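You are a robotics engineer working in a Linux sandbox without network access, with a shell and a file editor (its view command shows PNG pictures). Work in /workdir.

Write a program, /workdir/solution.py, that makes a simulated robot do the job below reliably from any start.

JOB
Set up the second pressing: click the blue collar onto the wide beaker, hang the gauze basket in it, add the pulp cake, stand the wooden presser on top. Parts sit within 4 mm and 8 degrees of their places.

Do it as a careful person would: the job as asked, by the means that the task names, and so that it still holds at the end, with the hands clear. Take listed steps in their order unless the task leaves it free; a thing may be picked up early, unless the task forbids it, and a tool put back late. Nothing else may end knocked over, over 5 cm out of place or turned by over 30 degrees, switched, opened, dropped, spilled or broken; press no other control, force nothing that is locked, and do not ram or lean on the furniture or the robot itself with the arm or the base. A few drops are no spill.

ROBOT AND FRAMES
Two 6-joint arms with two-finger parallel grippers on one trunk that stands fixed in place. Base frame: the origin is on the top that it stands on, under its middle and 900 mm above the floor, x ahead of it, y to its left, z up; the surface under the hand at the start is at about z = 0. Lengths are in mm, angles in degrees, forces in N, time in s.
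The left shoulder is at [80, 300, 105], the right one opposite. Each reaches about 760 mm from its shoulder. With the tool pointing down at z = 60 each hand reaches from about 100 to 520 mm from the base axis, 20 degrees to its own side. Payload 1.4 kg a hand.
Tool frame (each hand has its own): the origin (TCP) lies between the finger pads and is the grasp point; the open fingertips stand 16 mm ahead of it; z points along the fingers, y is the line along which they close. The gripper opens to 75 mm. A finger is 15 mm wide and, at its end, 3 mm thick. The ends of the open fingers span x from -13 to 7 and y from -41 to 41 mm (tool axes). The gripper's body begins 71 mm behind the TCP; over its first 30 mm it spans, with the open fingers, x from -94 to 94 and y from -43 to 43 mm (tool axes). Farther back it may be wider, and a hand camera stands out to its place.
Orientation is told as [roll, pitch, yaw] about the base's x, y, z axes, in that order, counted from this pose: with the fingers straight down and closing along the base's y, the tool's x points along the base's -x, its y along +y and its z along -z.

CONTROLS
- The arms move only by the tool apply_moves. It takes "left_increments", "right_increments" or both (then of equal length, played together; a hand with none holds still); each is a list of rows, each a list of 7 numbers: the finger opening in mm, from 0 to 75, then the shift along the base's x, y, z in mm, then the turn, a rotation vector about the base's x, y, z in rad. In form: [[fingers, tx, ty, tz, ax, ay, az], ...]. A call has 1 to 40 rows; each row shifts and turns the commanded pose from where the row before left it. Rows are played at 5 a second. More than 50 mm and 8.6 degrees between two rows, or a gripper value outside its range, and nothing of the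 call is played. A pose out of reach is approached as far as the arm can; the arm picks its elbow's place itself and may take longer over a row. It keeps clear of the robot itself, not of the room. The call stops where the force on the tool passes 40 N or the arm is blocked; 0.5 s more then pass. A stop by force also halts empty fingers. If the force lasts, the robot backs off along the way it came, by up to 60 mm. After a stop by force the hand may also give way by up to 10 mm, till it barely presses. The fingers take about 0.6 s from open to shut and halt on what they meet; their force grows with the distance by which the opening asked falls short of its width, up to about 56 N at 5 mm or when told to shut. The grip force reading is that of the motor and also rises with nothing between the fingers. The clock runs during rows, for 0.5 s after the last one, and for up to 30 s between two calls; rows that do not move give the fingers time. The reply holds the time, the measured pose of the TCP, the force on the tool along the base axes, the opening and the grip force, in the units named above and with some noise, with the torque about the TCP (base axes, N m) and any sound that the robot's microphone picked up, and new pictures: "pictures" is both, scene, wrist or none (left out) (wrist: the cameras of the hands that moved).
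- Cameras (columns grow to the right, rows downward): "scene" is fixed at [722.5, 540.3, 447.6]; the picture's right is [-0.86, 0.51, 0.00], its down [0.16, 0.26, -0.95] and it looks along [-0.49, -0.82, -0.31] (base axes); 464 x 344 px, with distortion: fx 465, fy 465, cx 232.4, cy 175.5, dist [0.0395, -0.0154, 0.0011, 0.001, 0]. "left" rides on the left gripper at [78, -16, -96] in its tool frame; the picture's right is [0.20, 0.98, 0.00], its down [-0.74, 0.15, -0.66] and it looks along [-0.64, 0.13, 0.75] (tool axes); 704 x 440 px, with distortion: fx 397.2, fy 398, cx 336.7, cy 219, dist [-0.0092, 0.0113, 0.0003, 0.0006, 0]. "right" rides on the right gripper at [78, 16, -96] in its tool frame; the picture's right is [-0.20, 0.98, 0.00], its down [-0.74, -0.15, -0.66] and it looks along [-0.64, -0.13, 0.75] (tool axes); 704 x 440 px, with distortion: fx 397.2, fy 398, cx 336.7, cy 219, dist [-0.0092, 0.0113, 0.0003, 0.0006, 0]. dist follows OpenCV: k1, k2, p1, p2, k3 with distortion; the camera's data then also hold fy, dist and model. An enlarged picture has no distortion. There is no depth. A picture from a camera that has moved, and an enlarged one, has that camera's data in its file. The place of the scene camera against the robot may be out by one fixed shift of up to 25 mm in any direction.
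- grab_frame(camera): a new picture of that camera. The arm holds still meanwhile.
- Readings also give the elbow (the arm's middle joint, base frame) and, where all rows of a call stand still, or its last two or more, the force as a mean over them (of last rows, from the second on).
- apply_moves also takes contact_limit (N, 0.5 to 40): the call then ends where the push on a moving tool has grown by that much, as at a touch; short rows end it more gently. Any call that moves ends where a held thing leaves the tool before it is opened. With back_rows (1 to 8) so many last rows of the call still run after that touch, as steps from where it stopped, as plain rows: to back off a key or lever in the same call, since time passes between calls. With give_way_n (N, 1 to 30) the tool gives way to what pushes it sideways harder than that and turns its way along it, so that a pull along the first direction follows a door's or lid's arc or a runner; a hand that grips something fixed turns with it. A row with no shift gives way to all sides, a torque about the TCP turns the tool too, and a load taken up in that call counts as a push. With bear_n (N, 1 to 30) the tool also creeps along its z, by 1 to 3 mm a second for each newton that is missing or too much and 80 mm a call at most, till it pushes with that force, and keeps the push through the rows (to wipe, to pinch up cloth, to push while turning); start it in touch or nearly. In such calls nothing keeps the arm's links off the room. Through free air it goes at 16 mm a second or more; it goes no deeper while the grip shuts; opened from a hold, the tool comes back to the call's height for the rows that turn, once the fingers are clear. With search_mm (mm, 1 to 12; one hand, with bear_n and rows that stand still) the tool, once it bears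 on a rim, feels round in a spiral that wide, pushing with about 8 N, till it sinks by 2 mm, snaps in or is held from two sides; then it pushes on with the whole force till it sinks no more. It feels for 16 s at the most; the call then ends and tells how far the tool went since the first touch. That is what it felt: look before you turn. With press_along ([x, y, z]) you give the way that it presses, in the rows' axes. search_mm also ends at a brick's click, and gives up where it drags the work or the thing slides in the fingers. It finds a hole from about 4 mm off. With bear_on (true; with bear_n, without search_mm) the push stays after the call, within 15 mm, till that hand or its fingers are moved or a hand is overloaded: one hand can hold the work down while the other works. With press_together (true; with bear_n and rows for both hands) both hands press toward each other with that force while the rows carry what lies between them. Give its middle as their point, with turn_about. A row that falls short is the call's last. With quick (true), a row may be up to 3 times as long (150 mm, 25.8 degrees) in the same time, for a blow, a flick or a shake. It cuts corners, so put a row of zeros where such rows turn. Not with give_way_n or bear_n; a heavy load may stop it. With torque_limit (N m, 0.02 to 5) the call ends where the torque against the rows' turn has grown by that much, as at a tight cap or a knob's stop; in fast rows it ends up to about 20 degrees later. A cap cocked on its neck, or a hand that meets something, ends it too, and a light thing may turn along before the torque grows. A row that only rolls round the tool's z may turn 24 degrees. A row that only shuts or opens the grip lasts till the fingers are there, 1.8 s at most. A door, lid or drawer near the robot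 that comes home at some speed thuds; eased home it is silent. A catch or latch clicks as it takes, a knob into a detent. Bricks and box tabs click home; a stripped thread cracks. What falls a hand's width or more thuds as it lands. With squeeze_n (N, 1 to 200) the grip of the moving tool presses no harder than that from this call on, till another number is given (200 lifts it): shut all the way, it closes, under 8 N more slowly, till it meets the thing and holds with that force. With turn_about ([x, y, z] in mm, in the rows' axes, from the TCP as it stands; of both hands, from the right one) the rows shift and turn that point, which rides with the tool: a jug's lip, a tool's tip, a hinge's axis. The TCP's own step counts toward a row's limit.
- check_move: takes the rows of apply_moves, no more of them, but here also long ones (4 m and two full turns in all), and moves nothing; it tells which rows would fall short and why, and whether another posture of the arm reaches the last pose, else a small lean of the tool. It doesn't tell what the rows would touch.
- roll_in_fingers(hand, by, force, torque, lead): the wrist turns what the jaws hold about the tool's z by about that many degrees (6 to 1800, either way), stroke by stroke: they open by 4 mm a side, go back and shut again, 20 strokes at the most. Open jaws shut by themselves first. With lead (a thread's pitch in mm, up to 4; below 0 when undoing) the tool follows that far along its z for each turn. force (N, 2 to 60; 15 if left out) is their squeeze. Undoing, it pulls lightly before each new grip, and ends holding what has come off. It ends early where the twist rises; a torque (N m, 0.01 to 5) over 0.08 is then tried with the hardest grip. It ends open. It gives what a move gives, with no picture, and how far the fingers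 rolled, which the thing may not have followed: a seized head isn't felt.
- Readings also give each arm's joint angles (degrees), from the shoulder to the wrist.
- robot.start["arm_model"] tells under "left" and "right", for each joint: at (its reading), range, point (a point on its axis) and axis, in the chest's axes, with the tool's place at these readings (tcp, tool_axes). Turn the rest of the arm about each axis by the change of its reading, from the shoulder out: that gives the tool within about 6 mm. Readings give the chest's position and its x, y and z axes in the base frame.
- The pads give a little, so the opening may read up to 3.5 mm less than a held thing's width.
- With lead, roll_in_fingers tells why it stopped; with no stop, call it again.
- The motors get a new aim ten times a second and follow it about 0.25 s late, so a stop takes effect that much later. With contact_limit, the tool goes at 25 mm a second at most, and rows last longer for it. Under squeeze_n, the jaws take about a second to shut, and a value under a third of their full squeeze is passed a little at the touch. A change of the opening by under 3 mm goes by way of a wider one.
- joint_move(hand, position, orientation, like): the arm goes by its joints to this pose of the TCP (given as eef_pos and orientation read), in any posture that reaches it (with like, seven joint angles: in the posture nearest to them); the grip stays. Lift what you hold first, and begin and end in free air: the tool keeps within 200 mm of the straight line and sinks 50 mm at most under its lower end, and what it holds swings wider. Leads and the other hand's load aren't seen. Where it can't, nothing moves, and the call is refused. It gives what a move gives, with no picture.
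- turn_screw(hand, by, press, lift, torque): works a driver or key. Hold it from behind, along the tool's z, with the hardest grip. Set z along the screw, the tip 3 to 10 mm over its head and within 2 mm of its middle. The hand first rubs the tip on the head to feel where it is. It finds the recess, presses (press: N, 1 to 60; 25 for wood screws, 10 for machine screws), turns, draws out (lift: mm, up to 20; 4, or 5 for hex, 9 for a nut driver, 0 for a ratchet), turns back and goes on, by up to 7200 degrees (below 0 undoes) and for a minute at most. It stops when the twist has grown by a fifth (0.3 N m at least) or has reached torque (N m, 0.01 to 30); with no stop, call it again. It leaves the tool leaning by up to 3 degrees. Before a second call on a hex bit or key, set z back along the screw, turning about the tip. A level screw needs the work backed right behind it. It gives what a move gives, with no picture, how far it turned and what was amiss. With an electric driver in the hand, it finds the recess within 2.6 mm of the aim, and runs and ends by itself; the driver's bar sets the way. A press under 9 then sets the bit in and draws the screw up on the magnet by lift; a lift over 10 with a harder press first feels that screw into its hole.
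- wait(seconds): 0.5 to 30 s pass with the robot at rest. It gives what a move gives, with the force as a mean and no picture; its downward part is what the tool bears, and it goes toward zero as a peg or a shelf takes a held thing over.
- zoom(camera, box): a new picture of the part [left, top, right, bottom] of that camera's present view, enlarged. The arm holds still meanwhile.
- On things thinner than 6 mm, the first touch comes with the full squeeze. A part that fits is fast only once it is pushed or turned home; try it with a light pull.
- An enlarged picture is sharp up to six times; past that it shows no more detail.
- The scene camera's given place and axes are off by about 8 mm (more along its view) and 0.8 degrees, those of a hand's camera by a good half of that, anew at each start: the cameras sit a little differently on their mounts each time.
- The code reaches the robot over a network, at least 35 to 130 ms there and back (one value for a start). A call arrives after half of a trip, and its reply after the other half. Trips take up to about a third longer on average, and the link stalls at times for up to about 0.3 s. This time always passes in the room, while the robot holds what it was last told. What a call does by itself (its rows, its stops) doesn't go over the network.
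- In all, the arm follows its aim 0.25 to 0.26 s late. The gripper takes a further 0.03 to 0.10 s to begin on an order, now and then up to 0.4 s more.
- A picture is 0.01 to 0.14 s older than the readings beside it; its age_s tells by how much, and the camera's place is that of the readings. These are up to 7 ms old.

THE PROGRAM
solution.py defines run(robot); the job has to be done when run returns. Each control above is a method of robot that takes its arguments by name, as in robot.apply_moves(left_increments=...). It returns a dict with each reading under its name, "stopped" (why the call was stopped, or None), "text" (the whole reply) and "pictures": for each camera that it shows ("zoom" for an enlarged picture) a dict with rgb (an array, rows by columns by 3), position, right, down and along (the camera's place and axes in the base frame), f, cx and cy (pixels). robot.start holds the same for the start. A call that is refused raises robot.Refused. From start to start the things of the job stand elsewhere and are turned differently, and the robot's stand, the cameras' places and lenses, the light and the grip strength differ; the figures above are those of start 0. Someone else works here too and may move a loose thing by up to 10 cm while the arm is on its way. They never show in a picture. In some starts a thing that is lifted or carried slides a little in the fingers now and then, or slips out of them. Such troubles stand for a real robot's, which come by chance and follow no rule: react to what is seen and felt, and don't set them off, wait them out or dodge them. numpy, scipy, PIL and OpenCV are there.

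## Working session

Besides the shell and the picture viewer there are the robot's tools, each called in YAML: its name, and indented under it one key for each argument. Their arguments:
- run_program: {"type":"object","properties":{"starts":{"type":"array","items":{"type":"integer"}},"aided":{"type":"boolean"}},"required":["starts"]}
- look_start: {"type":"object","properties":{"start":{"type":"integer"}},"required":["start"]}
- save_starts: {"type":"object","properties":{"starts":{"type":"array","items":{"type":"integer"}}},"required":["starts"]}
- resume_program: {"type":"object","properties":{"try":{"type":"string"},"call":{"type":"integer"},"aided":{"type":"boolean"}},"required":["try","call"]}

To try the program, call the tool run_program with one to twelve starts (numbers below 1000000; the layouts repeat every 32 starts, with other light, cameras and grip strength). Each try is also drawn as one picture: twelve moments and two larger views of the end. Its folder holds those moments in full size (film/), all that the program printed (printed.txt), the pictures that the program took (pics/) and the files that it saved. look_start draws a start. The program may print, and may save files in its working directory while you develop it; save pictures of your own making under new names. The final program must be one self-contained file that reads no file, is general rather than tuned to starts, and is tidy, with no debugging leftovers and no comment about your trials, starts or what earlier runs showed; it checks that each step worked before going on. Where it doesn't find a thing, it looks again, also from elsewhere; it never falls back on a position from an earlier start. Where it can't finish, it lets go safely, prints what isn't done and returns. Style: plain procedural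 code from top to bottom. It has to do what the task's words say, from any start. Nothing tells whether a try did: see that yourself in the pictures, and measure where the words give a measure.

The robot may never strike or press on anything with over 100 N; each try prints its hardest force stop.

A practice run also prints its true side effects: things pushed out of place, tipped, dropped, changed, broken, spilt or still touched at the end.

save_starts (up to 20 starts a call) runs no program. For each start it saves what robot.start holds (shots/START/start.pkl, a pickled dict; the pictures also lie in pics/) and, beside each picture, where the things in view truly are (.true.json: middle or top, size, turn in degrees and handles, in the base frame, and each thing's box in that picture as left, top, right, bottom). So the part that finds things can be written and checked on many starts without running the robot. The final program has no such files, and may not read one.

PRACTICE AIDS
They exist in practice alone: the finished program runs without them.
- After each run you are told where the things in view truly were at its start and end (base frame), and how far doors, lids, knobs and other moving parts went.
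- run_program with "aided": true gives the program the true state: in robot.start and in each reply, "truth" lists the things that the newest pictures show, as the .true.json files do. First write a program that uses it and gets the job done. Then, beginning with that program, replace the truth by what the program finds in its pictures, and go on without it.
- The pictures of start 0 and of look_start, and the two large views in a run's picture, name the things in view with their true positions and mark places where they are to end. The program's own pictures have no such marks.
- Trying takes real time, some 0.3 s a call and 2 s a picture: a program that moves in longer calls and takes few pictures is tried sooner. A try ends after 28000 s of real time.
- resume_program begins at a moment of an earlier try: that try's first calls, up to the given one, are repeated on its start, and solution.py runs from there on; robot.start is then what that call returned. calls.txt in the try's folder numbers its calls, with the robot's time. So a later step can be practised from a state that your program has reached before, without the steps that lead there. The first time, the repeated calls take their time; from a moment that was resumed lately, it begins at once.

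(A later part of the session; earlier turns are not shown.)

run_program:
  starts: [277,278,279,280,281,282,283,284]

```text
start 277: the program ran to its end; ended at 590 s after 311 calls; force stops 0; side effects: none; picture: runs/052_start277/film.png
truly, at the start (base frame, mm): wide steel beaker middle [228.0, -285.0, 40.0], turned -90.0 degrees; gauze basket middle [48.0, -474.0, 30.0], turned -168.0 degrees; pulp cake middle [388.0, -361.0, 15.0], turned -93.0 degrees; wooden presser middle [345.0, -255.0, 39.0], turned -90.0 degrees; blue collar middle [219.0, -106.0, 8.0], turned 23.0 degrees; steel saucer middle [388.0, -361.0, 4.0], turned -93.0 degrees; mixer speed dial middle [524.0, -356.0, 89.0], turned to -0.0 degrees (shut 0.0, open 105.0); teaspoon middle [500.0, 265.0, 7.0], turned -6.0 degrees; mixer reset button middle [590.0, -296.0, 86.0], slid to -0.0 (shut 0.0, open 3.0); square bowl middle [341.0, 117.0, 32.0], turned -78.0 degrees; square plate middle [296.0, 156.0, 8.0], turned -85.0 degrees; steel tumbler middle [344.0, -487.0, 53.0], turned -90.0 degrees; strainer middle [447.0, -94.0, 76.0], turned -139.0 degrees; mixer grinder middle [628.0, -402.0, 100.0], turned -132.0 degrees; mixer cord middle [497.0, -523.0, 18.0]; coconut pulp middle [511.0, -40.0, 67.0]
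truly, at the end (base frame, mm): wide steel beaker middle [228.0, -285.0, 40.0], turned -90.0 degrees; gauze basket middle [208.0, -316.0, 75.0], turned -124.0 degrees; wooden presser middle [228.0, -285.0, 114.0], turned 164.0 degrees; blue collar middle [243.0, -314.0, 78.0], turned -63.0 degrees; square plate middle [296.0, 156.0, 8.0], turned -85.0 degrees; steel tumbler middle [344.0, -487.0, 53.0], turned -90.0 degrees; steel saucer middle [388.0, -361.0, 4.0], turned -93.0 degrees; square bowl middle [341.0, 117.0, 32.0], turned -78.0 degrees; chilli paste bowl middle [235.0, 97.0, 18.0], turned -90.0 degrees; mixer speed dial middle [524.0, -356.0, 89.0], turned to -0.0 degrees (shut 0.0, open 105.0); strainer middle [447.0, -94.0, 76.0], turned -139.0 degrees; mixer reset button middle [590.0, -296.0, 86.0], slid to -0.0 (shut 0.0, open 3.0); mixer coupler middle [628.0, -402.0, 184.0], turned to -0.0 degrees (shut 0.0, open 360.0); mixer cord middle [497.0, -523.0, 18.0]; coconut pulp middle [511.0, -40.0, 67.0]; peeled garlic clove middle [210.0, -628.0, 8.0]
truly, parts that move: mixer speed dial turns from 0 (shut) to 105 (open) degrees: -0 at the start, -0 to -0 on the way, -0 at the end; mixer reset button slides from 0 (shut) to 3 (open) mm: -0 at the start, -0 to -0 on the way, -0 at the end; mixer coupler turns from 0 (shut) to 360 (open) degrees: -0 at the start, -0 to -0 on the way, -0 at the end; socket switch turns from -8 (shut) to 8 (open) degrees: 8 at the start, 8 to 8 on the way, 8 at the end
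The second pressing is set up.

start 278: the program ran to its end; ended at 505 s after 290 calls; force stops 0; side effects: none; picture: runs/052_start278/film.png
truly, at the start (base frame, mm): wide steel beaker middle [180.0, 54.0, 40.0], turned -175.0 degrees; gauze basket middle [142.0, -109.0, 30.0], turned -177.0 degrees; pulp cake middle [324.0, 32.0, 15.0], turned -82.0 degrees; wooden presser middle [345.0, 145.0, 39.0], turned -90.0 degrees; blue collar middle [267.0, 318.0, 8.0], turned 4.0 degrees; strainer middle [444.0, 306.0, 76.0], turned -144.0 degrees; kitchen scale tare button middle [545.0, -264.0, 19.0], slid to -0.0 (shut 0.0, open 2.0); coconut pulp middle [511.0, 353.0, 67.0]; garlic bowl middle [220.0, -230.0, 12.0], turned -90.0 degrees; mixer cord middle [497.0, -123.0, 18.0]; steel tumbler middle [344.0, -87.0, 53.0], turned -90.0 degrees; steel pot middle [514.0, 358.0, 50.0], turned -93.0 degrees; mixer plug middle [260.0, -473.0, 210.0], turned -180.0 degrees; kitchen scale middle [600.0, -350.0, 9.0], turned 180.0 degrees; square bowl middle [341.0, 517.0, 32.0], turned -78.0 degrees; steel saucer middle [324.0, 32.0, 4.0], turned -82.0 degrees
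truly, at the end (base frame, mm): wide steel beaker middle [180.0, 54.0, 40.0], turned -175.0 degrees; gauze basket middle [149.0, 71.0, 75.0], turned 152.0 degrees; wooden presser middle [182.0, 56.0, 114.0], turned -150.0 degrees; blue collar middle [176.0, 87.0, 78.0], turned 97.0 degrees; mixer plug middle [260.0, -473.0, 210.0], turned -180.0 degrees; socket switch middle [182.0, -480.0, 209.0], turned to 8.0 degrees (shut -8.0, open 8.0); peeled garlic clove middle [230.0, -231.0, 8.0]; garlic bowl middle [220.0, -230.0, 12.0], turned -90.0 degrees; peeled garlic clove middle [210.0, -228.0, 8.0]; strainer middle [444.0, 306.0, 76.0], turned -144.0 degrees; steel tumbler middle [344.0, -87.0, 53.0], turned -90.0 degrees; coconut pulp middle [511.0, 353.0, 67.0]; square bowl middle [341.0, 517.0, 32.0], turned -78.0 degrees; steel pot middle [514.0, 358.0, 50.0], turned -93.0 degrees; steel saucer middle [324.0, 32.0, 4.0], turned -82.0 degrees; kitchen scale tare button middle [545.0, -264.0, 19.0], slid to -0.0 (shut 0.0, open 2.0)
truly, parts that move: kitchen scale tare button slides from 0 (shut) to 2 (open) mm: -0 at the start, -0 to -0 on the way, -0 at the end; socket switch turns from -8 (shut) to 8 (open) degrees: 8 at the start, 8 to 8 on the way, 8 at the end; mixer speed dial turns from 0 (shut) to 105 (open) degrees: -0 at the start, -0 to -0 on the way, -0 at the end; mixer reset button slides from 0 (shut) to 3 (open) mm: -0 at the start, -0 to -0 on the way, -0 at the end
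Trying the collar again: the collar isn't under the hand.
The second pressing is set up.

start 279: the program ran to its end; ended at 348 s after 217 calls; force stops 0; side effects: none; picture: runs/052_start279/film.png
truly, at the start (base frame, mm): wide steel beaker middle [228.0, -85.0, 40.0], turned -90.0 degrees; gauze basket middle [190.0, -255.0, 30.0], turned -71.0 degrees; pulp cake middle [371.0, -170.0, 15.0], turned -100.0 degrees; wooden presser middle [345.0, -55.0, 39.0], turned -90.0 degrees; blue collar middle [210.0, 127.0, 8.0], turned -8.0 degrees; steel tumbler middle [344.0, -287.0, 53.0], turned -90.0 degrees; square bowl middle [341.0, 317.0, 32.0], turned -78.0 degrees; mixer cord middle [497.0, -323.0, 18.0]; square plate middle [296.0, 356.0, 8.0], turned -85.0 degrees; steel saucer middle [371.0, -170.0, 4.0], turned -100.0 degrees; strainer middle [447.0, 106.0, 76.0], turned -139.0 degrees; coconut pulp middle [511.0, 160.0, 67.0]; steel pot middle [513.0, 161.0, 50.0], turned -90.0 degrees; mixer speed dial middle [524.0, -156.0, 89.0], turned to -0.0 degrees (shut 0.0, open 105.0); chilli paste bowl middle [235.0, 297.0, 18.0], turned -90.0 degrees; teaspoon middle [500.0, 465.0, 7.0], turned -6.0 degrees
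truly, at the end (base frame, mm): wide steel beaker middle [228.0, -85.0, 40.0], turned -90.0 degrees; gauze basket middle [213.0, -117.0, 75.0], turned -117.0 degrees; pulp cake middle [229.0, -86.0, 62.0], turned -70.0 degrees; wooden presser middle [229.0, -85.0, 114.0], turned -150.0 degrees; blue collar middle [220.0, -53.0, 78.0], turned 104.0 degrees; steel tumbler middle [344.0, -287.0, 53.0], turned -90.0 degrees; chilli paste bowl middle [235.0, 297.0, 18.0], turned -90.0 degrees; square bowl middle [341.0, 317.0, 32.0], turned -78.0 degrees; square plate middle [296.0, 356.0, 8.0], turned -85.0 degrees; peeled garlic clove middle [230.0, -431.0, 8.0]; garlic bowl middle [220.0, -430.0, 12.0], turned -90.0 degrees; peeled garlic clove middle [210.0, -428.0, 8.0]; steel saucer middle [371.0, -170.0, 4.0], turned -100.0 degrees; strainer middle [447.0, 106.0, 76.0], turned -139.0 degrees; mixer cord middle [497.0, -323.0, 18.0]; mixer speed dial middle [524.0, -156.0, 89.0], turned to -0.0 degrees (shut 0.0, open 105.0)
truly, parts that move: mixer speed dial turns from 0 (shut) to 105 (open) degrees: -0 at the start, -0 to -0 on the way, -0 at the end; kitchen scale tare button slides from 0 (shut) to 2 (open) mm: -0 at the start, -0 to -0 on the way, -0 at the end; mixer reset button slides from 0 (shut) to 3 (open) mm: -0 at the start, -0 to -0 on the way, -0 at the end
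The second pressing is set up.

start 280: the program ran to its end; ended at 389 s after 243 calls; force stops 0; side effects: none; picture: runs/052_start280/film.png
truly, at the start (base frame, mm): wide steel beaker middle [228.0, 65.0, 40.0], turned -90.0 degrees; gauze basket middle [218.0, -105.0, 30.0], turned -92.0 degrees; pulp cake middle [99.0, -29.0, 13.0], turned -163.0 degrees; wooden presser middle [345.0, 95.0, 39.0], turned -90.0 degrees; blue collar middle [255.0, 259.0, 8.0], turned 83.0 degrees; strainer middle [448.0, 256.0, 76.0], turned -139.0 degrees; coconut pulp middle [511.0, 311.0, 67.0]; steel pot middle [513.0, 311.0, 50.0], turned -90.0 degrees; kitchen scale tare button middle [545.0, -314.0, 19.0], slid to -0.0 (shut 0.0, open 2.0); steel tumbler middle [344.0, -137.0, 53.0], turned -90.0 degrees; mixer cord middle [497.0, -173.0, 18.0]; peeled garlic clove middle [230.0, -281.0, 8.0]; square bowl middle [341.0, 467.0, 32.0], turned -78.0 degrees; garlic bowl middle [220.0, -280.0, 12.0], turned -90.0 degrees; chilli paste bowl middle [235.0, 447.0, 18.0], turned -90.0 degrees; kitchen scale middle [600.0, -400.0, 9.0], turned 180.0 degrees
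truly, at the end (base frame, mm): wide steel beaker middle [228.0, 65.0, 40.0], turned -90.0 degrees; gauze basket middle [238.0, 32.0, 75.0], turned -74.0 degrees; wooden presser middle [228.0, 67.0, 114.0], turned -105.0 degrees; blue collar middle [223.0, 97.0, 78.0], turned 99.0 degrees; mixer plug middle [260.0, -523.0, 210.0], turned -180.0 degrees; socket switch middle [182.0, -530.0, 209.0], turned to 8.0 degrees (shut -8.0, open 8.0); peeled garlic clove middle [230.0, -281.0, 8.0]; garlic bowl middle [220.0, -280.0, 12.0], turned -90.0 degrees; peeled garlic clove middle [210.0, -278.0, 8.0]; strainer middle [448.0, 256.0, 76.0], turned -139.0 degrees; chilli paste bowl middle [235.0, 447.0, 18.0], turned -90.0 degrees; steel tumbler middle [344.0, -137.0, 53.0], turned -90.0 degrees; square bowl middle [341.0, 467.0, 32.0], turned -78.0 degrees; coconut pulp middle [511.0, 311.0, 67.0]; square plate middle [296.0, 506.0, 8.0], turned -85.0 degrees; steel pot middle [513.0, 311.0, 50.0], turned -90.0 degrees
truly, parts that move: kitchen scale tare button slides from 0 (shut) to 2 (open) mm: -0 at the start, -0 to -0 on the way, -0 at the end; mixer speed dial turns from 0 (shut) to 105 (open) degrees: -0 at the start, -0 to -0 on the way, -0 at the end; socket switch turns from -8 (shut) to 8 (open) degrees: 8 at the start, 8 to 8 on the way, 8 at the end; top right counter unit drawer slides from 0 (shut) to 475 (open) mm: 0 at the start, 0 to 0 on the way, 0 at the end; mixer reset button slides from 0 (shut) to 3 (open) mm: -0 at the start, -0 to -0 on the way, -0 at the end
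The second pressing is set up.

start 281: the program ran to its end; ended at 427 s after 246 calls; force stops 0; side effects: none; picture: runs/052_start281/film.png
truly, at the start (base frame, mm): wide steel beaker middle [228.0, 15.0, 40.0], turned -90.0 degrees; gauze basket middle [217.0, -168.0, 30.0], turned 110.0 degrees; pulp cake middle [392.0, -59.0, 15.0], turned -97.0 degrees; wooden presser middle [345.0, 45.0, 39.0], turned -90.0 degrees; blue collar middle [219.0, 193.0, 8.0], turned 1.0 degrees; strainer middle [447.0, 206.0, 76.0], turned -139.0 degrees; coconut pulp middle [511.0, 260.0, 67.0]; steel tumbler middle [344.0, -187.0, 53.0], turned -90.0 degrees; steel pot middle [513.0, 261.0, 50.0], turned -90.0 degrees; square bowl middle [341.0, 417.0, 32.0], turned -78.0 degrees; mixer cord middle [497.0, -223.0, 18.0]; kitchen scale tare button middle [545.0, -364.0, 19.0], slid to -0.0 (shut 0.0, open 2.0); garlic bowl middle [220.0, -330.0, 12.0], turned -90.0 degrees; square plate middle [296.0, 456.0, 8.0], turned -85.0 degrees; steel saucer middle [392.0, -59.0, 4.0], turned -97.0 degrees; mixer speed dial middle [524.0, -56.0, 89.0], turned to -0.0 degrees (shut 0.0, open 105.0)
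truly, at the end (base frame, mm): wide steel beaker middle [228.0, 15.0, 40.0], turned -90.0 degrees; gauze basket middle [206.0, -15.0, 75.0], turned -127.0 degrees; pulp cake middle [228.0, 13.0, 62.0], turned -163.0 degrees; wooden presser middle [228.0, 14.0, 114.0], turned -135.0 degrees; blue collar middle [237.0, 47.0, 78.0], turned 75.0 degrees; garlic bowl middle [220.0, -330.0, 12.0], turned -90.0 degrees; steel tumbler middle [344.0, -187.0, 53.0], turned -90.0 degrees; chilli paste bowl middle [235.0, 397.0, 18.0], turned -90.0 degrees; square bowl middle [341.0, 417.0, 32.0], turned -78.0 degrees; strainer middle [447.0, 206.0, 76.0], turned -139.0 degrees; square plate middle [296.0, 456.0, 8.0], turned -85.0 degrees; coconut pulp middle [511.0, 260.0, 67.0]; steel pot middle [513.0, 261.0, 50.0], turned -90.0 degrees; mixer cord middle [497.0, -223.0, 18.0]; steel saucer middle [392.0, -59.0, 4.0], turned -97.0 degrees; kitchen scale tare button middle [545.0, -364.0, 19.0], slid to -0.0 (shut 0.0, open 2.0)
truly, parts that move: kitchen scale tare button slides from 0 (shut) to 2 (open) mm: -0 at the start, -0 to -0 on the way, -0 at the end; mixer speed dial turns from 0 (shut) to 105 (open) degrees: -0 at the start, -0 to -0 on the way, -0 at the end; mixer coupler turns from 0 (shut) to 360 (open) degrees: -0 at the start, -0 to -0 on the way, -0 at the end; mixer reset button slides from 0 (shut) to 3 (open) mm: -0 at the start, -0 to -0 on the way, -0 at the end; socket switch turns from -8 (shut) to 8 (open) degrees: 8 at the start, 8 to 8 on the way, 8 at the end
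The second pressing is set up.

start 282: the program ran to its end; ended at 397 s after 253 calls; force stops 0; side effects: none; picture: runs/052_start282/film.png
truly, at the start (base frame, mm): wide steel beaker middle [178.0, 115.0, 40.0], turned -90.0 degrees; gauze basket middle [151.0, -45.0, 30.0], turned -93.0 degrees; pulp cake middle [303.0, 39.0, 15.0], turned -78.0 degrees; wooden presser middle [295.0, 145.0, 39.0], turned -90.0 degrees; blue collar middle [221.0, 297.0, 8.0], turned 88.0 degrees; strainer middle [397.0, 306.0, 76.0], turned -139.0 degrees; coconut pulp middle [461.0, 360.0, 67.0]; steel pot middle [463.0, 361.0, 50.0], turned -90.0 degrees; kitchen scale tare button middle [495.0, -264.0, 19.0], slid to -0.0 (shut 0.0, open 2.0); kitchen scale middle [550.0, -350.0, 9.0], turned 180.0 degrees; mixer cord middle [447.0, -123.0, 18.0]; mixer reset button middle [540.0, 104.0, 86.0], slid to -0.0 (shut 0.0, open 3.0); steel tumbler middle [294.0, -87.0, 53.0], turned -90.0 degrees; garlic bowl middle [170.0, -230.0, 12.0], turned -90.0 degrees; square bowl middle [291.0, 517.0, 32.0], turned -78.0 degrees; peeled garlic clove middle [160.0, -228.0, 8.0]
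truly, at the end (base frame, mm): wide steel beaker middle [178.0, 115.0, 40.0], turned -90.0 degrees; gauze basket middle [179.0, 81.0, 75.0], turned -88.0 degrees; wooden presser middle [178.0, 117.0, 114.0], turned -105.0 degrees; blue collar middle [187.0, 147.0, 78.0], turned 75.0 degrees; mixer plug middle [210.0, -473.0, 210.0], turned -180.0 degrees; socket switch middle [132.0, -480.0, 209.0], turned to 8.0 degrees (shut -8.0, open 8.0); strainer middle [397.0, 306.0, 76.0], turned -139.0 degrees; garlic bowl middle [170.0, -230.0, 12.0], turned -90.0 degrees; peeled garlic clove middle [160.0, -228.0, 8.0]; coconut pulp middle [461.0, 360.0, 67.0]; steel tumbler middle [294.0, -87.0, 53.0], turned -90.0 degrees; steel pot middle [463.0, 361.0, 50.0], turned -90.0 degrees; chilli paste bowl middle [185.0, 497.0, 18.0], turned -90.0 degrees; square bowl middle [291.0, 517.0, 32.0], turned -78.0 degrees; kitchen scale tare button middle [495.0, -264.0, 19.0], slid to -0.0 (shut 0.0, open 2.0); mixer cord middle [447.0, -123.0, 18.0]
truly, parts that move: kitchen scale tare button slides from 0 (shut) to 2 (open) mm: -0 at the start, -0 to -0 on the way, -0 at the end; mixer reset button slides from 0 (shut) to 3 (open) mm: -0 at the start, -0 to -0 on the way, -0 at the end; mixer coupler turns from 0 (shut) to 360 (open) degrees: -0 at the start, -0 to -0 on the way, -0 at the end; mixer speed dial turns from 0 (shut) to 105 (open) degrees: -0 at the start, -0 to -0 on the way, -0 at the end; socket switch turns from -8 (shut) to 8 (open) degrees: 8 at the start, 8 to 8 on the way, 8 at the end
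The second pressing is set up.

start 283: the program ran to its end; ended at 482 s after 315 calls; force stops 0; side effects: none; picture: runs/052_start283/film.png
truly, at the start (base frame, mm): wide steel beaker middle [228.0, 15.0, 40.0], turned -90.0 degrees; gauze basket middle [217.0, -175.0, 30.0], turned -98.0 degrees; pulp cake middle [388.0, -56.0, 15.0], turned -92.0 degrees; wooden presser middle [345.0, 45.0, 39.0], turned -90.0 degrees; blue collar middle [264.0, 213.0, 8.0], turned -90.0 degrees; strainer middle [446.0, 206.0, 76.0], turned -140.0 degrees; coconut pulp middle [512.0, 259.0, 67.0]; steel tumbler middle [344.0, -187.0, 53.0], turned -90.0 degrees; steel pot middle [513.0, 261.0, 50.0], turned -90.0 degrees; mixer cord middle [497.0, -223.0, 18.0]; square bowl middle [341.0, 417.0, 32.0], turned -78.0 degrees; kitchen scale tare button middle [545.0, -364.0, 19.0], slid to -0.0 (shut 0.0, open 2.0); garlic bowl middle [220.0, -330.0, 12.0], turned -90.0 degrees; chilli paste bowl middle [235.0, 397.0, 18.0], turned -90.0 degrees; square plate middle [296.0, 456.0, 8.0], turned -85.0 degrees; steel saucer middle [388.0, -56.0, 4.0], turned -92.0 degrees
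truly, at the end (base frame, mm): wide steel beaker middle [228.0, 15.0, 40.0], turned -90.0 degrees; gauze basket middle [241.0, -19.0, 75.0], turned -67.0 degrees; wooden presser middle [228.0, 14.0, 114.0], turned -135.0 degrees; blue collar middle [206.0, -9.0, 78.0], turned -132.0 degrees; peeled garlic clove middle [230.0, -331.0, 8.0]; garlic bowl middle [220.0, -330.0, 12.0], turned -90.0 degrees; peeled garlic clove middle [210.0, -328.0, 8.0]; chilli paste bowl middle [235.0, 397.0, 18.0], turned -90.0 degrees; steel tumbler middle [344.0, -187.0, 53.0], turned -90.0 degrees; mixer plug middle [260.0, -573.0, 210.0], turned -180.0 degrees; square bowl middle [341.0, 417.0, 32.0], turned -78.0 degrees; socket switch middle [182.0, -580.0, 209.0], turned to 8.0 degrees (shut -8.0, open 8.0); strainer middle [446.0, 206.0, 76.0], turned -140.0 degrees; square plate middle [296.0, 456.0, 8.0], turned -85.0 degrees; coconut pulp middle [512.0, 259.0, 67.0]; steel pot middle [513.0, 261.0, 50.0], turned -90.0 degrees
truly, parts that move: kitchen scale tare button slides from 0 (shut) to 2 (open) mm: -0 at the start, -0 to -0 on the way, -0 at the end; mixer reset button slides from 0 (shut) to 3 (open) mm: -0 at the start, -0 to -0 on the way, -0 at the end; socket switch turns from -8 (shut) to 8 (open) degrees: 8 at the start, 8 to 8 on the way, 8 at the end; mixer speed dial turns from 0 (shut) to 105 (open) degrees: -0 at the start, -0 to -0 on the way, -0 at the end; mixer coupler turns from 0 (shut) to 360 (open) degrees: -0 at the start, -0 to -0 on the way, -0 at the end
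The second pressing is set up.

start 284: the program ran to its end; ended at 438 s after 254 calls; force stops 0; side effects: none; picture: runs/052_start284/film.png
truly, at the start (base frame, mm): wide steel beaker middle [228.0, 115.0, 40.0], turned -90.0 degrees; gauze basket middle [152.0, -64.0, 30.0], turned 68.0 degrees; pulp cake middle [381.0, 33.0, 15.0], turned -79.0 degrees; wooden presser middle [345.0, 145.0, 39.0], turned -90.0 degrees; blue collar middle [254.0, 330.0, 8.0], turned -166.0 degrees; strainer middle [445.0, 308.0, 76.0], turned -141.0 degrees; coconut pulp middle [510.0, 360.0, 67.0]; steel pot middle [513.0, 361.0, 50.0], turned -90.0 degrees; kitchen scale tare button middle [545.0, -264.0, 19.0], slid to -0.0 (shut 0.0, open 2.0); garlic bowl middle [220.0, -230.0, 12.0], turned -90.0 degrees; mixer cord middle [497.0, -123.0, 18.0]; steel tumbler middle [344.0, -87.0, 53.0], turned -90.0 degrees; mixer plug middle [260.0, -473.0, 210.0], turned -180.0 degrees; kitchen scale middle [600.0, -350.0, 9.0], turned 180.0 degrees; square bowl middle [341.0, 517.0, 32.0], turned -78.0 degrees; mixer speed dial middle [524.0, 44.0, 89.0], turned to -0.0 degrees (shut 0.0, open 105.0)
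truly, at the end (base frame, mm): wide steel beaker middle [228.0, 115.0, 40.0], turned -90.0 degrees; gauze basket middle [208.0, 146.0, 75.0], turned 122.0 degrees; wooden presser middle [226.0, 115.0, 114.0], turned -105.0 degrees; blue collar middle [195.0, 115.0, 78.0], turned -179.0 degrees; mixer plug middle [260.0, -473.0, 210.0], turned -180.0 degrees; socket switch middle [182.0, -480.0, 209.0], turned to 8.0 degrees (shut -8.0, open 8.0); peeled garlic clove middle [230.0, -231.0, 8.0]; garlic bowl middle [220.0, -230.0, 12.0], turned -90.0 degrees; strainer middle [445.0, 308.0, 76.0], turned -141.0 degrees; chilli paste bowl middle [235.0, 497.0, 18.0], turned -90.0 degrees; steel tumbler middle [344.0, -87.0, 53.0], turned -90.0 degrees; square bowl middle [341.0, 517.0, 32.0], turned -78.0 degrees; coconut pulp middle [510.0, 360.0, 67.0]; steel pot middle [513.0, 361.0, 50.0], turned -90.0 degrees; square plate middle [296.0, 556.0, 8.0], turned -85.0 degrees; kitchen scale tare button middle [545.0, -264.0, 19.0], slid to -0.0 (shut 0.0, open 2.0)
truly, parts that move: kitchen scale tare button slides from 0 (shut) to 2 (open) mm: -0 at the start, -0 to -0 on the way, -0 at the end; mixer speed dial turns from 0 (shut) to 105 (open) degrees: -0 at the start, -0 to -0 on the way, -0 at the end; mixer reset button slides from 0 (shut) to 3 (open) mm: -0 at the start, -0 to -0 on the way, -0 at the end; socket switch turns from -8 (shut) to 8 (open) degrees: 8 at the start, 8 to 8 on the way, 8 at the end; mixer coupler turns from 0 (shut) to 360 (open) degrees: -0 at the start, -0 to -0 on the way, -0 at the end
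Trying the basket again: the basket's handle points another way.
The second pressing is set up.
```

View /workdir/runs/052_start278/film.png

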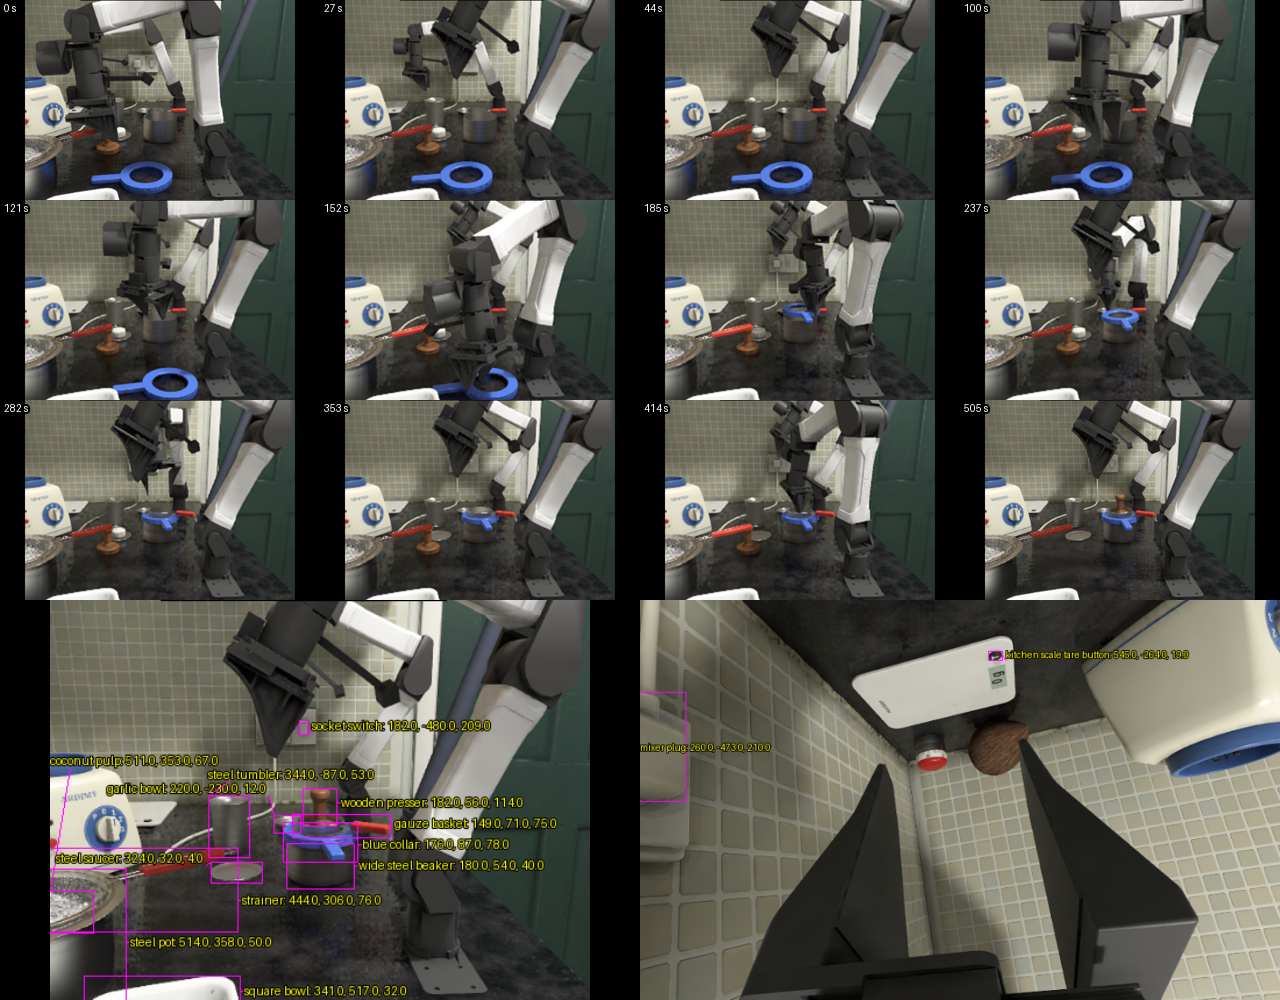

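```bash
cd /workdir; ls runs/052_start278 runs/052_start278/film; for d in runs/052*; do echo $d $(grep -c -i -E "snap|click" $d/calls.txt) $(cat $d/printed.txt | wc -l); done; sed -n 1,5p runs/052_start278/calls.txt | cut -c1-250
```

```text
runs/052_start278:
calls.txt
film
film.png
pics
printed.txt
solution.py

runs/052_start278/film:
00_0s.png
01_27s.png
02_44s.png
03_100s.png
04_121s.png
05_152s.png
06_185s.png
07_237s.png
08_282s.png
09_353s.png
10_414s.png
11_505s.png
runs/052_start277 0 1
runs/052_start278 0 2
runs/052_start279 0 1
runs/052_start280 0 1
runs/052_start281 0 1
runs/052_start282 0 1
runs/052_start283 0 1
runs/052_start284 0 2
1 1.8 s apply_moves
2 5.7 s apply_moves
3 6.7 s apply_moves
4 10.2 s apply_moves
5 11.1 s apply_moves
```

run_program:
  starts: [285,286,287,288,289,290,291,292]

```text
start 285: the program ran to its end; ended at 401 s after 249 calls; force stops 0; side effects: none; picture: runs/053_start285/film.png
truly, at the start (base frame, mm): wide steel beaker middle [153.0, -55.0, 40.0], turned 102.0 degrees; gauze basket middle [222.0, -249.0, 30.0], turned -98.0 degrees; pulp cake middle [373.0, -160.0, 15.0], turned -89.0 degrees; wooden presser middle [345.0, -55.0, 39.0], turned -90.0 degrees; blue collar middle [166.0, 120.0, 8.0], turned -171.0 degrees; steel tumbler middle [344.0, -287.0, 53.0], turned -90.0 degrees; square bowl middle [341.0, 317.0, 32.0], turned -78.0 degrees; mixer cord middle [497.0, -323.0, 18.0]; square plate middle [296.0, 356.0, 8.0], turned -85.0 degrees; strainer middle [447.0, 106.0, 76.0], turned -139.0 degrees; coconut pulp middle [511.0, 160.0, 67.0]; steel saucer middle [373.0, -160.0, 4.0], turned -89.0 degrees; mixer speed dial middle [524.0, -156.0, 89.0], turned to -0.0 degrees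 (shut 0.0, open 105.0); steel pot middle [513.0, 161.0, 50.0], turned -90.0 degrees; chilli paste bowl middle [235.0, 297.0, 18.0], turned -90.0 degrees; teaspoon middle [500.0, 465.0, 7.0], turned -6.0 degrees
truly, at the end (base frame, mm): wide steel beaker middle [153.0, -55.0, 40.0], turned 102.0 degrees; gauze basket middle [146.0, -91.0, 75.0], turned -100.0 degrees; pulp cake middle [153.0, -55.0, 62.0], turned -28.0 degrees; wooden presser middle [152.0, -56.0, 114.0], turned -119.0 degrees; blue collar middle [128.0, -77.0, 78.0], turned -139.0 degrees; steel tumbler middle [344.0, -287.0, 53.0], turned -90.0 degrees; chilli paste bowl middle [235.0, 297.0, 18.0], turned -90.0 degrees; square bowl middle [341.0, 317.0, 32.0], turned -78.0 degrees; square plate middle [296.0, 356.0, 8.0], turned -85.0 degrees; peeled garlic clove middle [230.0, -431.0, 8.0]; garlic bowl middle [220.0, -430.0, 12.0], turned -90.0 degrees; peeled garlic clove middle [210.0, -428.0, 8.0]; steel saucer middle [373.0, -160.0, 4.0], turned -89.0 degrees; strainer middle [447.0, 106.0, 76.0], turned -139.0 degrees; mixer cord middle [497.0, -323.0, 18.0]; mixer speed dial middle [524.0, -156.0, 89.0], turned to -0.0 degrees (shut 0.0, open 105.0)
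truly, parts that move: mixer speed dial turns from 0 (shut) to 105 (open) degrees: -0 at the start, -0 to -0 on the way, -0 at the end; mixer reset button slides from 0 (shut) to 3 (open) mm: -0 at the start, -0 to -0 on the way, -0 at the end; top right counter unit drawer slides from 0 (shut) to 475 (open) mm: 0 at the start, 0 to 0 on the way, 0 at the end; socket switch turns from -8 (shut) to 8 (open) degrees: 8 at the start, 8 to 8 on the way, 8 at the end
The second pressing is set up.

start 286: the program ran to its end; ended at 403 s after 238 calls; force stops 0; side effects: none; picture: runs/053_start286/film.png
truly, at the start (base frame, mm): wide steel beaker middle [228.0, -85.0, 40.0], turned -90.0 degrees; gauze basket middle [238.0, -280.0, 30.0], turned -94.0 degrees; pulp cake middle [364.0, -144.0, 15.0], turned -83.0 degrees; wooden presser middle [71.0, -140.0, 39.0], turned 176.0 degrees; blue collar middle [211.0, 103.0, 8.0], turned 15.0 degrees; steel tumbler middle [344.0, -287.0, 53.0], turned -90.0 degrees; square bowl middle [341.0, 317.0, 32.0], turned -78.0 degrees; mixer cord middle [497.0, -323.0, 18.0]; square plate middle [296.0, 356.0, 8.0], turned -85.0 degrees; strainer middle [447.0, 106.0, 76.0], turned -139.0 degrees; coconut pulp middle [511.0, 160.0, 67.0]; mixer speed dial middle [524.0, -156.0, 89.0], turned to -0.0 degrees (shut 0.0, open 105.0); steel pot middle [513.0, 161.0, 50.0], turned -90.0 degrees; chilli paste bowl middle [235.0, 297.0, 18.0], turned -90.0 degrees; steel saucer middle [364.0, -144.0, 4.0], turned -83.0 degrees; teaspoon middle [500.0, 465.0, 7.0], turned -6.0 degrees
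truly, at the end (base frame, mm): wide steel beaker middle [228.0, -85.0, 40.0], turned -90.0 degrees; gauze basket middle [262.0, -79.0, 75.0], turned 12.0 degrees; wooden presser middle [227.0, -87.0, 114.0], turned -78.0 degrees; blue collar middle [245.0, -57.0, 78.0], turned 59.0 degrees; steel tumbler middle [344.0, -287.0, 53.0], turned -90.0 degrees; chilli paste bowl middle [235.0, 297.0, 18.0], turned -90.0 degrees; square bowl middle [341.0, 317.0, 32.0], turned -78.0 degrees; square plate middle [296.0, 356.0, 8.0], turned -85.0 degrees; garlic bowl middle [220.0, -430.0, 12.0], turned -90.0 degrees; steel saucer middle [364.0, -144.0, 4.0], turned -83.0 degrees; strainer middle [447.0, 106.0, 76.0], turned -139.0 degrees; mixer cord middle [497.0, -323.0, 18.0]; mixer speed dial middle [524.0, -156.0, 89.0], turned to -0.0 degrees (shut 0.0, open 105.0); coconut pulp middle [511.0, 160.0, 67.0]; mixer plug middle [260.0, -673.0, 210.0], turned -180.0 degrees; steel pot middle [513.0, 161.0, 50.0], turned -90.0 degrees
truly, parts that move: mixer speed dial turns from 0 (shut) to 105 (open) degrees: -0 at the start, -0 to -0 on the way, -0 at the end; mixer reset button slides from 0 (shut) to 3 (open) mm: -0 at the start, -0 to -0 on the way, -0 at the end
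The second pressing is set up.

start 287: the program ran to its end; ended at 471 s after 284 calls; force stops 0; side effects: none; picture: runs/053_start287/film.png
truly, at the start (base frame, mm): wide steel beaker middle [228.0, -185.0, 40.0], turned -90.0 degrees; gauze basket middle [212.0, -371.0, 30.0], turned -101.0 degrees; pulp cake middle [393.0, -274.0, 15.0], turned -99.0 degrees; wooden presser middle [345.0, -155.0, 39.0], turned -90.0 degrees; blue collar middle [175.0, 35.0, 8.0], turned 5.0 degrees; steel saucer middle [393.0, -274.0, 4.0], turned -99.0 degrees; square bowl middle [341.0, 217.0, 32.0], turned -78.0 degrees; steel tumbler middle [344.0, -387.0, 53.0], turned -90.0 degrees; mixer speed dial middle [524.0, -256.0, 89.0], turned to -0.0 degrees (shut 0.0, open 105.0); square plate middle [296.0, 256.0, 8.0], turned -85.0 degrees; teaspoon middle [500.0, 365.0, 7.0], turned -6.0 degrees; mixer cord middle [497.0, -423.0, 18.0]; chilli paste bowl middle [235.0, 197.0, 18.0], turned -90.0 degrees; mixer grinder middle [628.0, -302.0, 100.0], turned -132.0 degrees; coconut pulp middle [511.0, 60.0, 67.0]; steel pot middle [513.0, 61.0, 50.0], turned -90.0 degrees
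truly, at the end (base frame, mm): wide steel beaker middle [228.0, -185.0, 40.0], turned -90.0 degrees; gauze basket middle [195.0, -202.0, 75.0], turned -151.0 degrees; pulp cake middle [227.0, -184.0, 62.0], turned -69.0 degrees; wooden presser middle [226.0, -185.0, 114.0], turned -60.0 degrees; blue collar middle [252.0, -207.0, 78.0], turned -43.0 degrees; steel tumbler middle [344.0, -387.0, 53.0], turned -90.0 degrees; square bowl middle [341.0, 217.0, 32.0], turned -78.0 degrees; square plate middle [296.0, 256.0, 8.0], turned -85.0 degrees; chilli paste bowl middle [235.0, 197.0, 18.0], turned -90.0 degrees; steel saucer middle [393.0, -274.0, 4.0], turned -99.0 degrees; mixer speed dial middle [524.0, -256.0, 89.0], turned to -0.0 degrees (shut 0.0, open 105.0); peeled garlic clove middle [210.0, -528.0, 8.0]; garlic bowl middle [220.0, -530.0, 12.0], turned -90.0 degrees; peeled garlic clove middle [230.0, -531.0, 8.0]; mixer cord middle [497.0, -423.0, 18.0]; teaspoon middle [500.0, 365.0, 7.0], turned -6.0 degrees
truly, parts that move: mixer speed dial turns from 0 (shut) to 105 (open) degrees: -0 at the start, -0 to -0 on the way, -0 at the end; kitchen scale tare button slides from 0 (shut) to 2 (open) mm: -0 at the start, -0 to -0 on the way, -0 at the end; mixer reset button slides from 0 (shut) to 3 (open) mm: -0 at the start, -0 to -0 on the way, -0 at the end; top right counter unit drawer slides from 0 (shut) to 475 (open) mm: 0 at the start, 0 to 0 on the way, 0 at the end; mixer coupler turns from 0 (shut) to 360 (open) degrees: -0 at the start, -0 to -0 on the way, -0 at the end
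Trying the collar again: the collar isn't under the hand.
Trying the collar again: stopped in row 5 (right hand): the held thing left the tool; the commanded pose is now the measured one.
The second pressing is set up.

start 288: the program ran to its end; ended at 516 s after 294 calls; force stops 0; side effects: none; picture: runs/053_start288/film.png
truly, at the start (base frame, mm): wide steel beaker middle [228.0, -285.0, 40.0], turned -90.0 degrees; gauze basket middle [167.0, -464.0, 30.0], turned -86.0 degrees; pulp cake middle [378.0, -369.0, 15.0], turned -87.0 degrees; wooden presser middle [345.0, -255.0, 39.0], turned -90.0 degrees; blue collar middle [171.0, -91.0, 8.0], turned 166.0 degrees; mixer speed dial middle [524.0, -356.0, 89.0], turned to -0.0 degrees (shut 0.0, open 105.0); steel saucer middle [378.0, -369.0, 4.0], turned -87.0 degrees; teaspoon middle [500.0, 265.0, 7.0], turned -6.0 degrees; mixer reset button middle [590.0, -296.0, 86.0], slid to -0.0 (shut 0.0, open 3.0); square bowl middle [341.0, 117.0, 32.0], turned -78.0 degrees; square plate middle [296.0, 156.0, 8.0], turned -85.0 degrees; steel tumbler middle [344.0, -487.0, 53.0], turned -90.0 degrees; strainer middle [447.0, -94.0, 76.0], turned -139.0 degrees; mixer grinder middle [628.0, -402.0, 100.0], turned -132.0 degrees; mixer coupler middle [628.0, -402.0, 184.0], turned to -0.0 degrees (shut 0.0, open 360.0); mixer cord middle [497.0, -523.0, 18.0]
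truly, at the end (base frame, mm): wide steel beaker middle [228.0, -285.0, 40.0], turned -90.0 degrees; gauze basket middle [220.0, -319.0, 75.0], turned -103.0 degrees; wooden presser middle [229.0, -284.0, 114.0], turned -149.0 degrees; blue collar middle [228.0, -252.0, 78.0], turned 89.0 degrees; steel saucer middle [378.0, -369.0, 4.0], turned -87.0 degrees; steel tumbler middle [344.0, -487.0, 53.0], turned -90.0 degrees; square plate middle [296.0, 156.0, 8.0], turned -85.0 degrees; square bowl middle [341.0, 117.0, 32.0], turned -78.0 degrees; chilli paste bowl middle [235.0, 97.0, 18.0], turned -90.0 degrees; mixer speed dial middle [524.0, -356.0, 89.0], turned to -0.0 degrees (shut 0.0, open 105.0); strainer middle [447.0, -94.0, 76.0], turned -139.0 degrees; mixer reset button middle [590.0, -296.0, 86.0], slid to -0.0 (shut 0.0, open 3.0); mixer coupler middle [628.0, -402.0, 184.0], turned to -0.0 degrees (shut 0.0, open 360.0); mixer cord middle [497.0, -523.0, 18.0]; peeled garlic clove middle [210.0, -628.0, 8.0]; garlic bowl middle [220.0, -630.0, 12.0], turned -90.0 degrees
truly, parts that move: mixer speed dial turns from 0 (shut) to 105 (open) degrees: -0 at the start, -0 to -0 on the way, -0 at the end; mixer reset button slides from 0 (shut) to 3 (open) mm: -0 at the start, -0 to -0 on the way, -0 at the end; mixer coupler turns from 0 (shut) to 360 (open) degrees: -0 at the start, -0 to -0 on the way, -0 at the end
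Trying the collar again: the collar isn't under the hand.
The second pressing is set up.

start 289: the program ran to its end; ended at 436 s after 259 calls; force stops 0; side effects: none; picture: runs/053_start289/film.png
truly, at the start (base frame, mm): wide steel beaker middle [228.0, 15.0, 40.0], turned -90.0 degrees; gauze basket middle [188.0, -163.0, 30.0], turned -84.0 degrees; pulp cake middle [396.0, -77.0, 15.0], turned -93.0 degrees; wooden presser middle [345.0, 45.0, 39.0], turned -90.0 degrees; blue collar middle [245.0, 198.0, 8.0], turned -88.0 degrees; strainer middle [446.0, 206.0, 76.0], turned -139.0 degrees; coconut pulp middle [511.0, 260.0, 67.0]; steel tumbler middle [344.0, -187.0, 53.0], turned -90.0 degrees; steel pot middle [513.0, 261.0, 50.0], turned -90.0 degrees; mixer cord middle [497.0, -223.0, 18.0]; square bowl middle [341.0, 417.0, 32.0], turned -78.0 degrees; kitchen scale tare button middle [545.0, -364.0, 19.0], slid to -0.0 (shut 0.0, open 2.0); garlic bowl middle [220.0, -330.0, 12.0], turned -90.0 degrees; chilli paste bowl middle [235.0, 397.0, 18.0], turned -90.0 degrees; square plate middle [296.0, 456.0, 8.0], turned -85.0 degrees; steel saucer middle [396.0, -77.0, 4.0], turned -93.0 degrees
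truly, at the end (base frame, mm): wide steel beaker middle [229.0, 15.0, 40.0], turned -91.0 degrees; gauze basket middle [203.0, -12.0, 75.0], turned -132.0 degrees; pulp cake middle [228.0, 14.0, 62.0], turned 162.0 degrees; wooden presser middle [228.0, 14.0, 114.0], turned -135.0 degrees; blue collar middle [246.0, -13.0, 78.0], turned -59.0 degrees; garlic bowl middle [220.0, -330.0, 12.0], turned -90.0 degrees; steel tumbler middle [344.0, -187.0, 53.0], turned -90.0 degrees; mixer plug middle [260.0, -573.0, 210.0], turned -180.0 degrees; chilli paste bowl middle [235.0, 397.0, 18.0], turned -90.0 degrees; square bowl middle [341.0, 417.0, 32.0], turned -78.0 degrees; socket switch middle [182.0, -580.0, 209.0], turned to 8.0 degrees (shut -8.0, open 8.0); strainer middle [446.0, 206.0, 76.0], turned -139.0 degrees; square plate middle [296.0, 456.0, 8.0], turned -85.0 degrees; coconut pulp middle [511.0, 260.0, 67.0]; steel pot middle [513.0, 261.0, 50.0], turned -90.0 degrees; mixer cord middle [497.0, -223.0, 18.0]
truly, parts that move: kitchen scale tare button slides from 0 (shut) to 2 (open) mm: -0 at the start, -0 to -0 on the way, -0 at the end; mixer speed dial turns from 0 (shut) to 105 (open) degrees: -0 at the start, -0 to -0 on the way, -0 at the end; mixer coupler turns from 0 (shut) to 360 (open) degrees: -0 at the start, -0 to -0 on the way, -0 at the end; mixer reset button slides from 0 (shut) to 3 (open) mm: -0 at the start, -0 to -0 on the way, -0 at the end; socket switch turns from -8 (shut) to 8 (open) degrees: 8 at the start, 8 to 8 on the way, 8 at the end; jar safety pin slides from 0 (shut) to 4 (open) mm: -0 at the start, -0 to -0 on the way, -0 at the end
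Trying the cake again: the cake isn't where it was.
The second pressing is set up.

start 290: the program ran to its end; ended at 360 s after 210 calls; force stops 0; side effects: none; picture: runs/053_start290/film.png
truly, at the start (base frame, mm): wide steel beaker middle [228.0, 15.0, 40.0], turned -90.0 degrees; gauze basket middle [200.0, -159.0, 30.0], turned -93.0 degrees; pulp cake middle [394.0, -64.0, 15.0], turned -94.0 degrees; wooden presser middle [345.0, 45.0, 39.0], turned -90.0 degrees; blue collar middle [195.0, 201.0, 8.0], turned -92.0 degrees; strainer middle [446.0, 206.0, 76.0], turned -140.0 degrees; coconut pulp middle [514.0, 258.0, 67.0]; steel tumbler middle [344.0, -187.0, 53.0], turned -90.0 degrees; steel pot middle [513.0, 261.0, 50.0], turned -90.0 degrees; mixer cord middle [497.0, -223.0, 18.0]; square bowl middle [341.0, 417.0, 32.0], turned -78.0 degrees; kitchen scale tare button middle [545.0, -364.0, 19.0], slid to -0.0 (shut 0.0, open 2.0); garlic bowl middle [220.0, -330.0, 12.0], turned -90.0 degrees; chilli paste bowl middle [235.0, 397.0, 18.0], turned -90.0 degrees; square plate middle [296.0, 456.0, 8.0], turned -85.0 degrees; steel saucer middle [394.0, -64.0, 4.0], turned -94.0 degrees
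truly, at the end (base frame, mm): wide steel beaker middle [228.0, 15.0, 40.0], turned -90.0 degrees; gauze basket middle [217.0, -20.0, 75.0], turned -108.0 degrees; pulp cake middle [226.0, 13.0, 62.0], turned -153.0 degrees; wooden presser middle [227.0, 15.0, 114.0], turned -134.0 degrees; blue collar middle [245.0, -13.0, 78.0], turned -58.0 degrees; chilli paste bowl middle [235.0, 397.0, 18.0], turned -90.0 degrees; peeled garlic clove middle [230.0, -331.0, 8.0]; garlic bowl middle [220.0, -330.0, 12.0], turned -90.0 degrees; peeled garlic clove middle [210.0, -328.0, 8.0]; steel tumbler middle [344.0, -187.0, 53.0], turned -90.0 degrees; square bowl middle [341.0, 417.0, 32.0], turned -78.0 degrees; strainer middle [446.0, 206.0, 76.0], turned -140.0 degrees; socket switch middle [182.0, -580.0, 209.0], turned to 8.0 degrees (shut -8.0, open 8.0); square plate middle [296.0, 456.0, 8.0], turned -85.0 degrees; coconut pulp middle [514.0, 258.0, 67.0]; steel pot middle [513.0, 261.0, 50.0], turned -90.0 degrees
truly, parts that move: kitchen scale tare button slides from 0 (shut) to 2 (open) mm: -0 at the start, -0 to -0 on the way, -0 at the end; mixer reset button slides from 0 (shut) to 3 (open) mm: -0 at the start, -0 to -0 on the way, -0 at the end; mixer speed dial turns from 0 (shut) to 105 (open) degrees: -0 at the start, -0 to -0 on the way, -0 at the end; mixer coupler turns from 0 (shut) to 360 (open) degrees: -0 at the start, -0 to -0 on the way, -0 at the end; socket switch turns from -8 (shut) to 8 (open) degrees: 8 at the start, 8 to 8 on the way, 8 at the end
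The second pressing is set up.

start 291: the program ran to its end; ended at 330 s after 207 calls; force stops 0; side effects: none; picture: runs/053_start291/film.png
truly, at the start (base frame, mm): wide steel beaker middle [228.0, 65.0, 40.0], turned -90.0 degrees; gauze basket middle [189.0, -119.0, 30.0], turned -93.0 degrees; pulp cake middle [361.0, -11.0, 15.0], turned -85.0 degrees; wooden presser middle [345.0, 95.0, 39.0], turned -90.0 degrees; blue collar middle [237.0, 260.0, 8.0], turned 165.0 degrees; strainer middle [446.0, 256.0, 76.0], turned -139.0 degrees; coconut pulp middle [511.0, 311.0, 67.0]; steel pot middle [513.0, 311.0, 50.0], turned -90.0 degrees; kitchen scale tare button middle [545.0, -314.0, 19.0], slid to -0.0 (shut 0.0, open 2.0); steel tumbler middle [344.0, -137.0, 53.0], turned -90.0 degrees; mixer cord middle [497.0, -173.0, 18.0]; square bowl middle [341.0, 467.0, 32.0], turned -78.0 degrees; garlic bowl middle [220.0, -280.0, 12.0], turned -90.0 degrees; chilli paste bowl middle [235.0, 447.0, 18.0], turned -90.0 degrees; kitchen scale middle [600.0, -400.0, 9.0], turned 180.0 degrees; square plate middle [296.0, 506.0, 8.0], turned -85.0 degrees
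truly, at the end (base frame, mm): wide steel beaker middle [228.0, 65.0, 40.0], turned -90.0 degrees; gauze basket middle [216.0, 33.0, 75.0], turned -111.0 degrees; wooden presser middle [227.0, 66.0, 114.0], turned -120.0 degrees; blue collar middle [204.0, 87.0, 78.0], turned 138.0 degrees; mixer plug middle [260.0, -523.0, 210.0], turned -180.0 degrees; peeled garlic clove middle [230.0, -281.0, 8.0]; garlic bowl middle [220.0, -280.0, 12.0], turned -90.0 degrees; steel tumbler middle [344.0, -137.0, 53.0], turned -90.0 degrees; strainer middle [446.0, 256.0, 76.0], turned -139.0 degrees; chilli paste bowl middle [235.0, 447.0, 18.0], turned -90.0 degrees; square bowl middle [341.0, 467.0, 32.0], turned -78.0 degrees; coconut pulp middle [511.0, 311.0, 67.0]; square plate middle [296.0, 506.0, 8.0], turned -85.0 degrees; steel pot middle [513.0, 311.0, 50.0], turned -90.0 degrees; mixer cord middle [497.0, -173.0, 18.0]; kitchen scale tare button middle [545.0, -314.0, 19.0], slid to -0.0 (shut 0.0, open 2.0)
truly, parts that move: kitchen scale tare button slides from 0 (shut) to 2 (open) mm: -0 at the start, -0 to -0 on the way, -0 at the end; mixer reset button slides from 0 (shut) to 3 (open) mm: -0 at the start, -0 to -0 on the way, -0 at the end; mixer speed dial turns from 0 (shut) to 105 (open) degrees: -0 at the start, -0 to -0 on the way, -0 at the end; socket switch turns from -8 (shut) to 8 (open) degrees: 8 at the start, 8 to 8 on the way, 8 at the end
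The second pressing is set up.

start 292: the program ran to its end; ended at 383 s after 224 calls; force stops 0; side effects: none; picture: runs/053_start292/film.png
truly, at the start (base frame, mm): wide steel beaker middle [228.0, -35.0, 40.0], turned -90.0 degrees; gauze basket middle [211.0, -201.0, 30.0], turned -98.0 degrees; pulp cake middle [376.0, -122.0, 15.0], turned -86.0 degrees; wooden presser middle [345.0, -5.0, 39.0], turned -90.0 degrees; blue collar middle [209.0, 135.0, 8.0], turned 167.0 degrees; steel tumbler middle [344.0, -237.0, 53.0], turned -90.0 degrees; square bowl middle [341.0, 367.0, 32.0], turned -78.0 degrees; strainer middle [447.0, 156.0, 76.0], turned -139.0 degrees; mixer cord middle [497.0, -273.0, 18.0]; coconut pulp middle [512.0, 210.0, 67.0]; steel pot middle [513.0, 211.0, 50.0], turned -90.0 degrees; square plate middle [296.0, 406.0, 8.0], turned -85.0 degrees; chilli paste bowl middle [235.0, 347.0, 18.0], turned -90.0 degrees; steel saucer middle [376.0, -122.0, 4.0], turned -86.0 degrees; kitchen scale tare button middle [545.0, -414.0, 19.0], slid to -0.0 (shut 0.0, open 2.0); peeled garlic clove middle [230.0, -381.0, 8.0]
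truly, at the end (base frame, mm): wide steel beaker middle [228.0, -35.0, 40.0], turned -90.0 degrees; gauze basket middle [205.0, -64.0, 75.0], turned -130.0 degrees; pulp cake middle [230.0, -35.0, 62.0], turned -41.0 degrees; wooden presser middle [228.0, -36.0, 114.0], turned -135.0 degrees; blue collar middle [196.0, -37.0, 78.0], turned -176.0 degrees; steel tumbler middle [344.0, -237.0, 53.0], turned -90.0 degrees; chilli paste bowl middle [235.0, 347.0, 18.0], turned -90.0 degrees; square bowl middle [341.0, 367.0, 32.0], turned -78.0 degrees; peeled garlic clove middle [230.0, -381.0, 8.0]; garlic bowl middle [220.0, -380.0, 12.0], turned -90.0 degrees; peeled garlic clove middle [210.0, -378.0, 8.0]; square plate middle [296.0, 406.0, 8.0], turned -85.0 degrees; strainer middle [447.0, 156.0, 76.0], turned -139.0 degrees; coconut pulp middle [512.0, 210.0, 67.0]; steel saucer middle [376.0, -122.0, 4.0], turned -86.0 degrees; mixer cord middle [497.0, -273.0, 18.0]
truly, parts that move: kitchen scale tare button slides from 0 (shut) to 2 (open) mm: -0 at the start, -0 to -0 on the way, -0 at the end; mixer speed dial turns from 0 (shut) to 105 (open) degrees: -0 at the start, -0 to -0 on the way, -0 at the end; mixer reset button slides from 0 (shut) to 3 (open) mm: -0 at the start, -0 to -0 on the way, -0 at the end; mixer coupler turns from 0 (shut) to 360 (open) degrees: -0 at the start, -0 to -0 on the way, -0 at the end
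Trying the collar again: the collar isn't under the hand.
The second pressing is set up.
```

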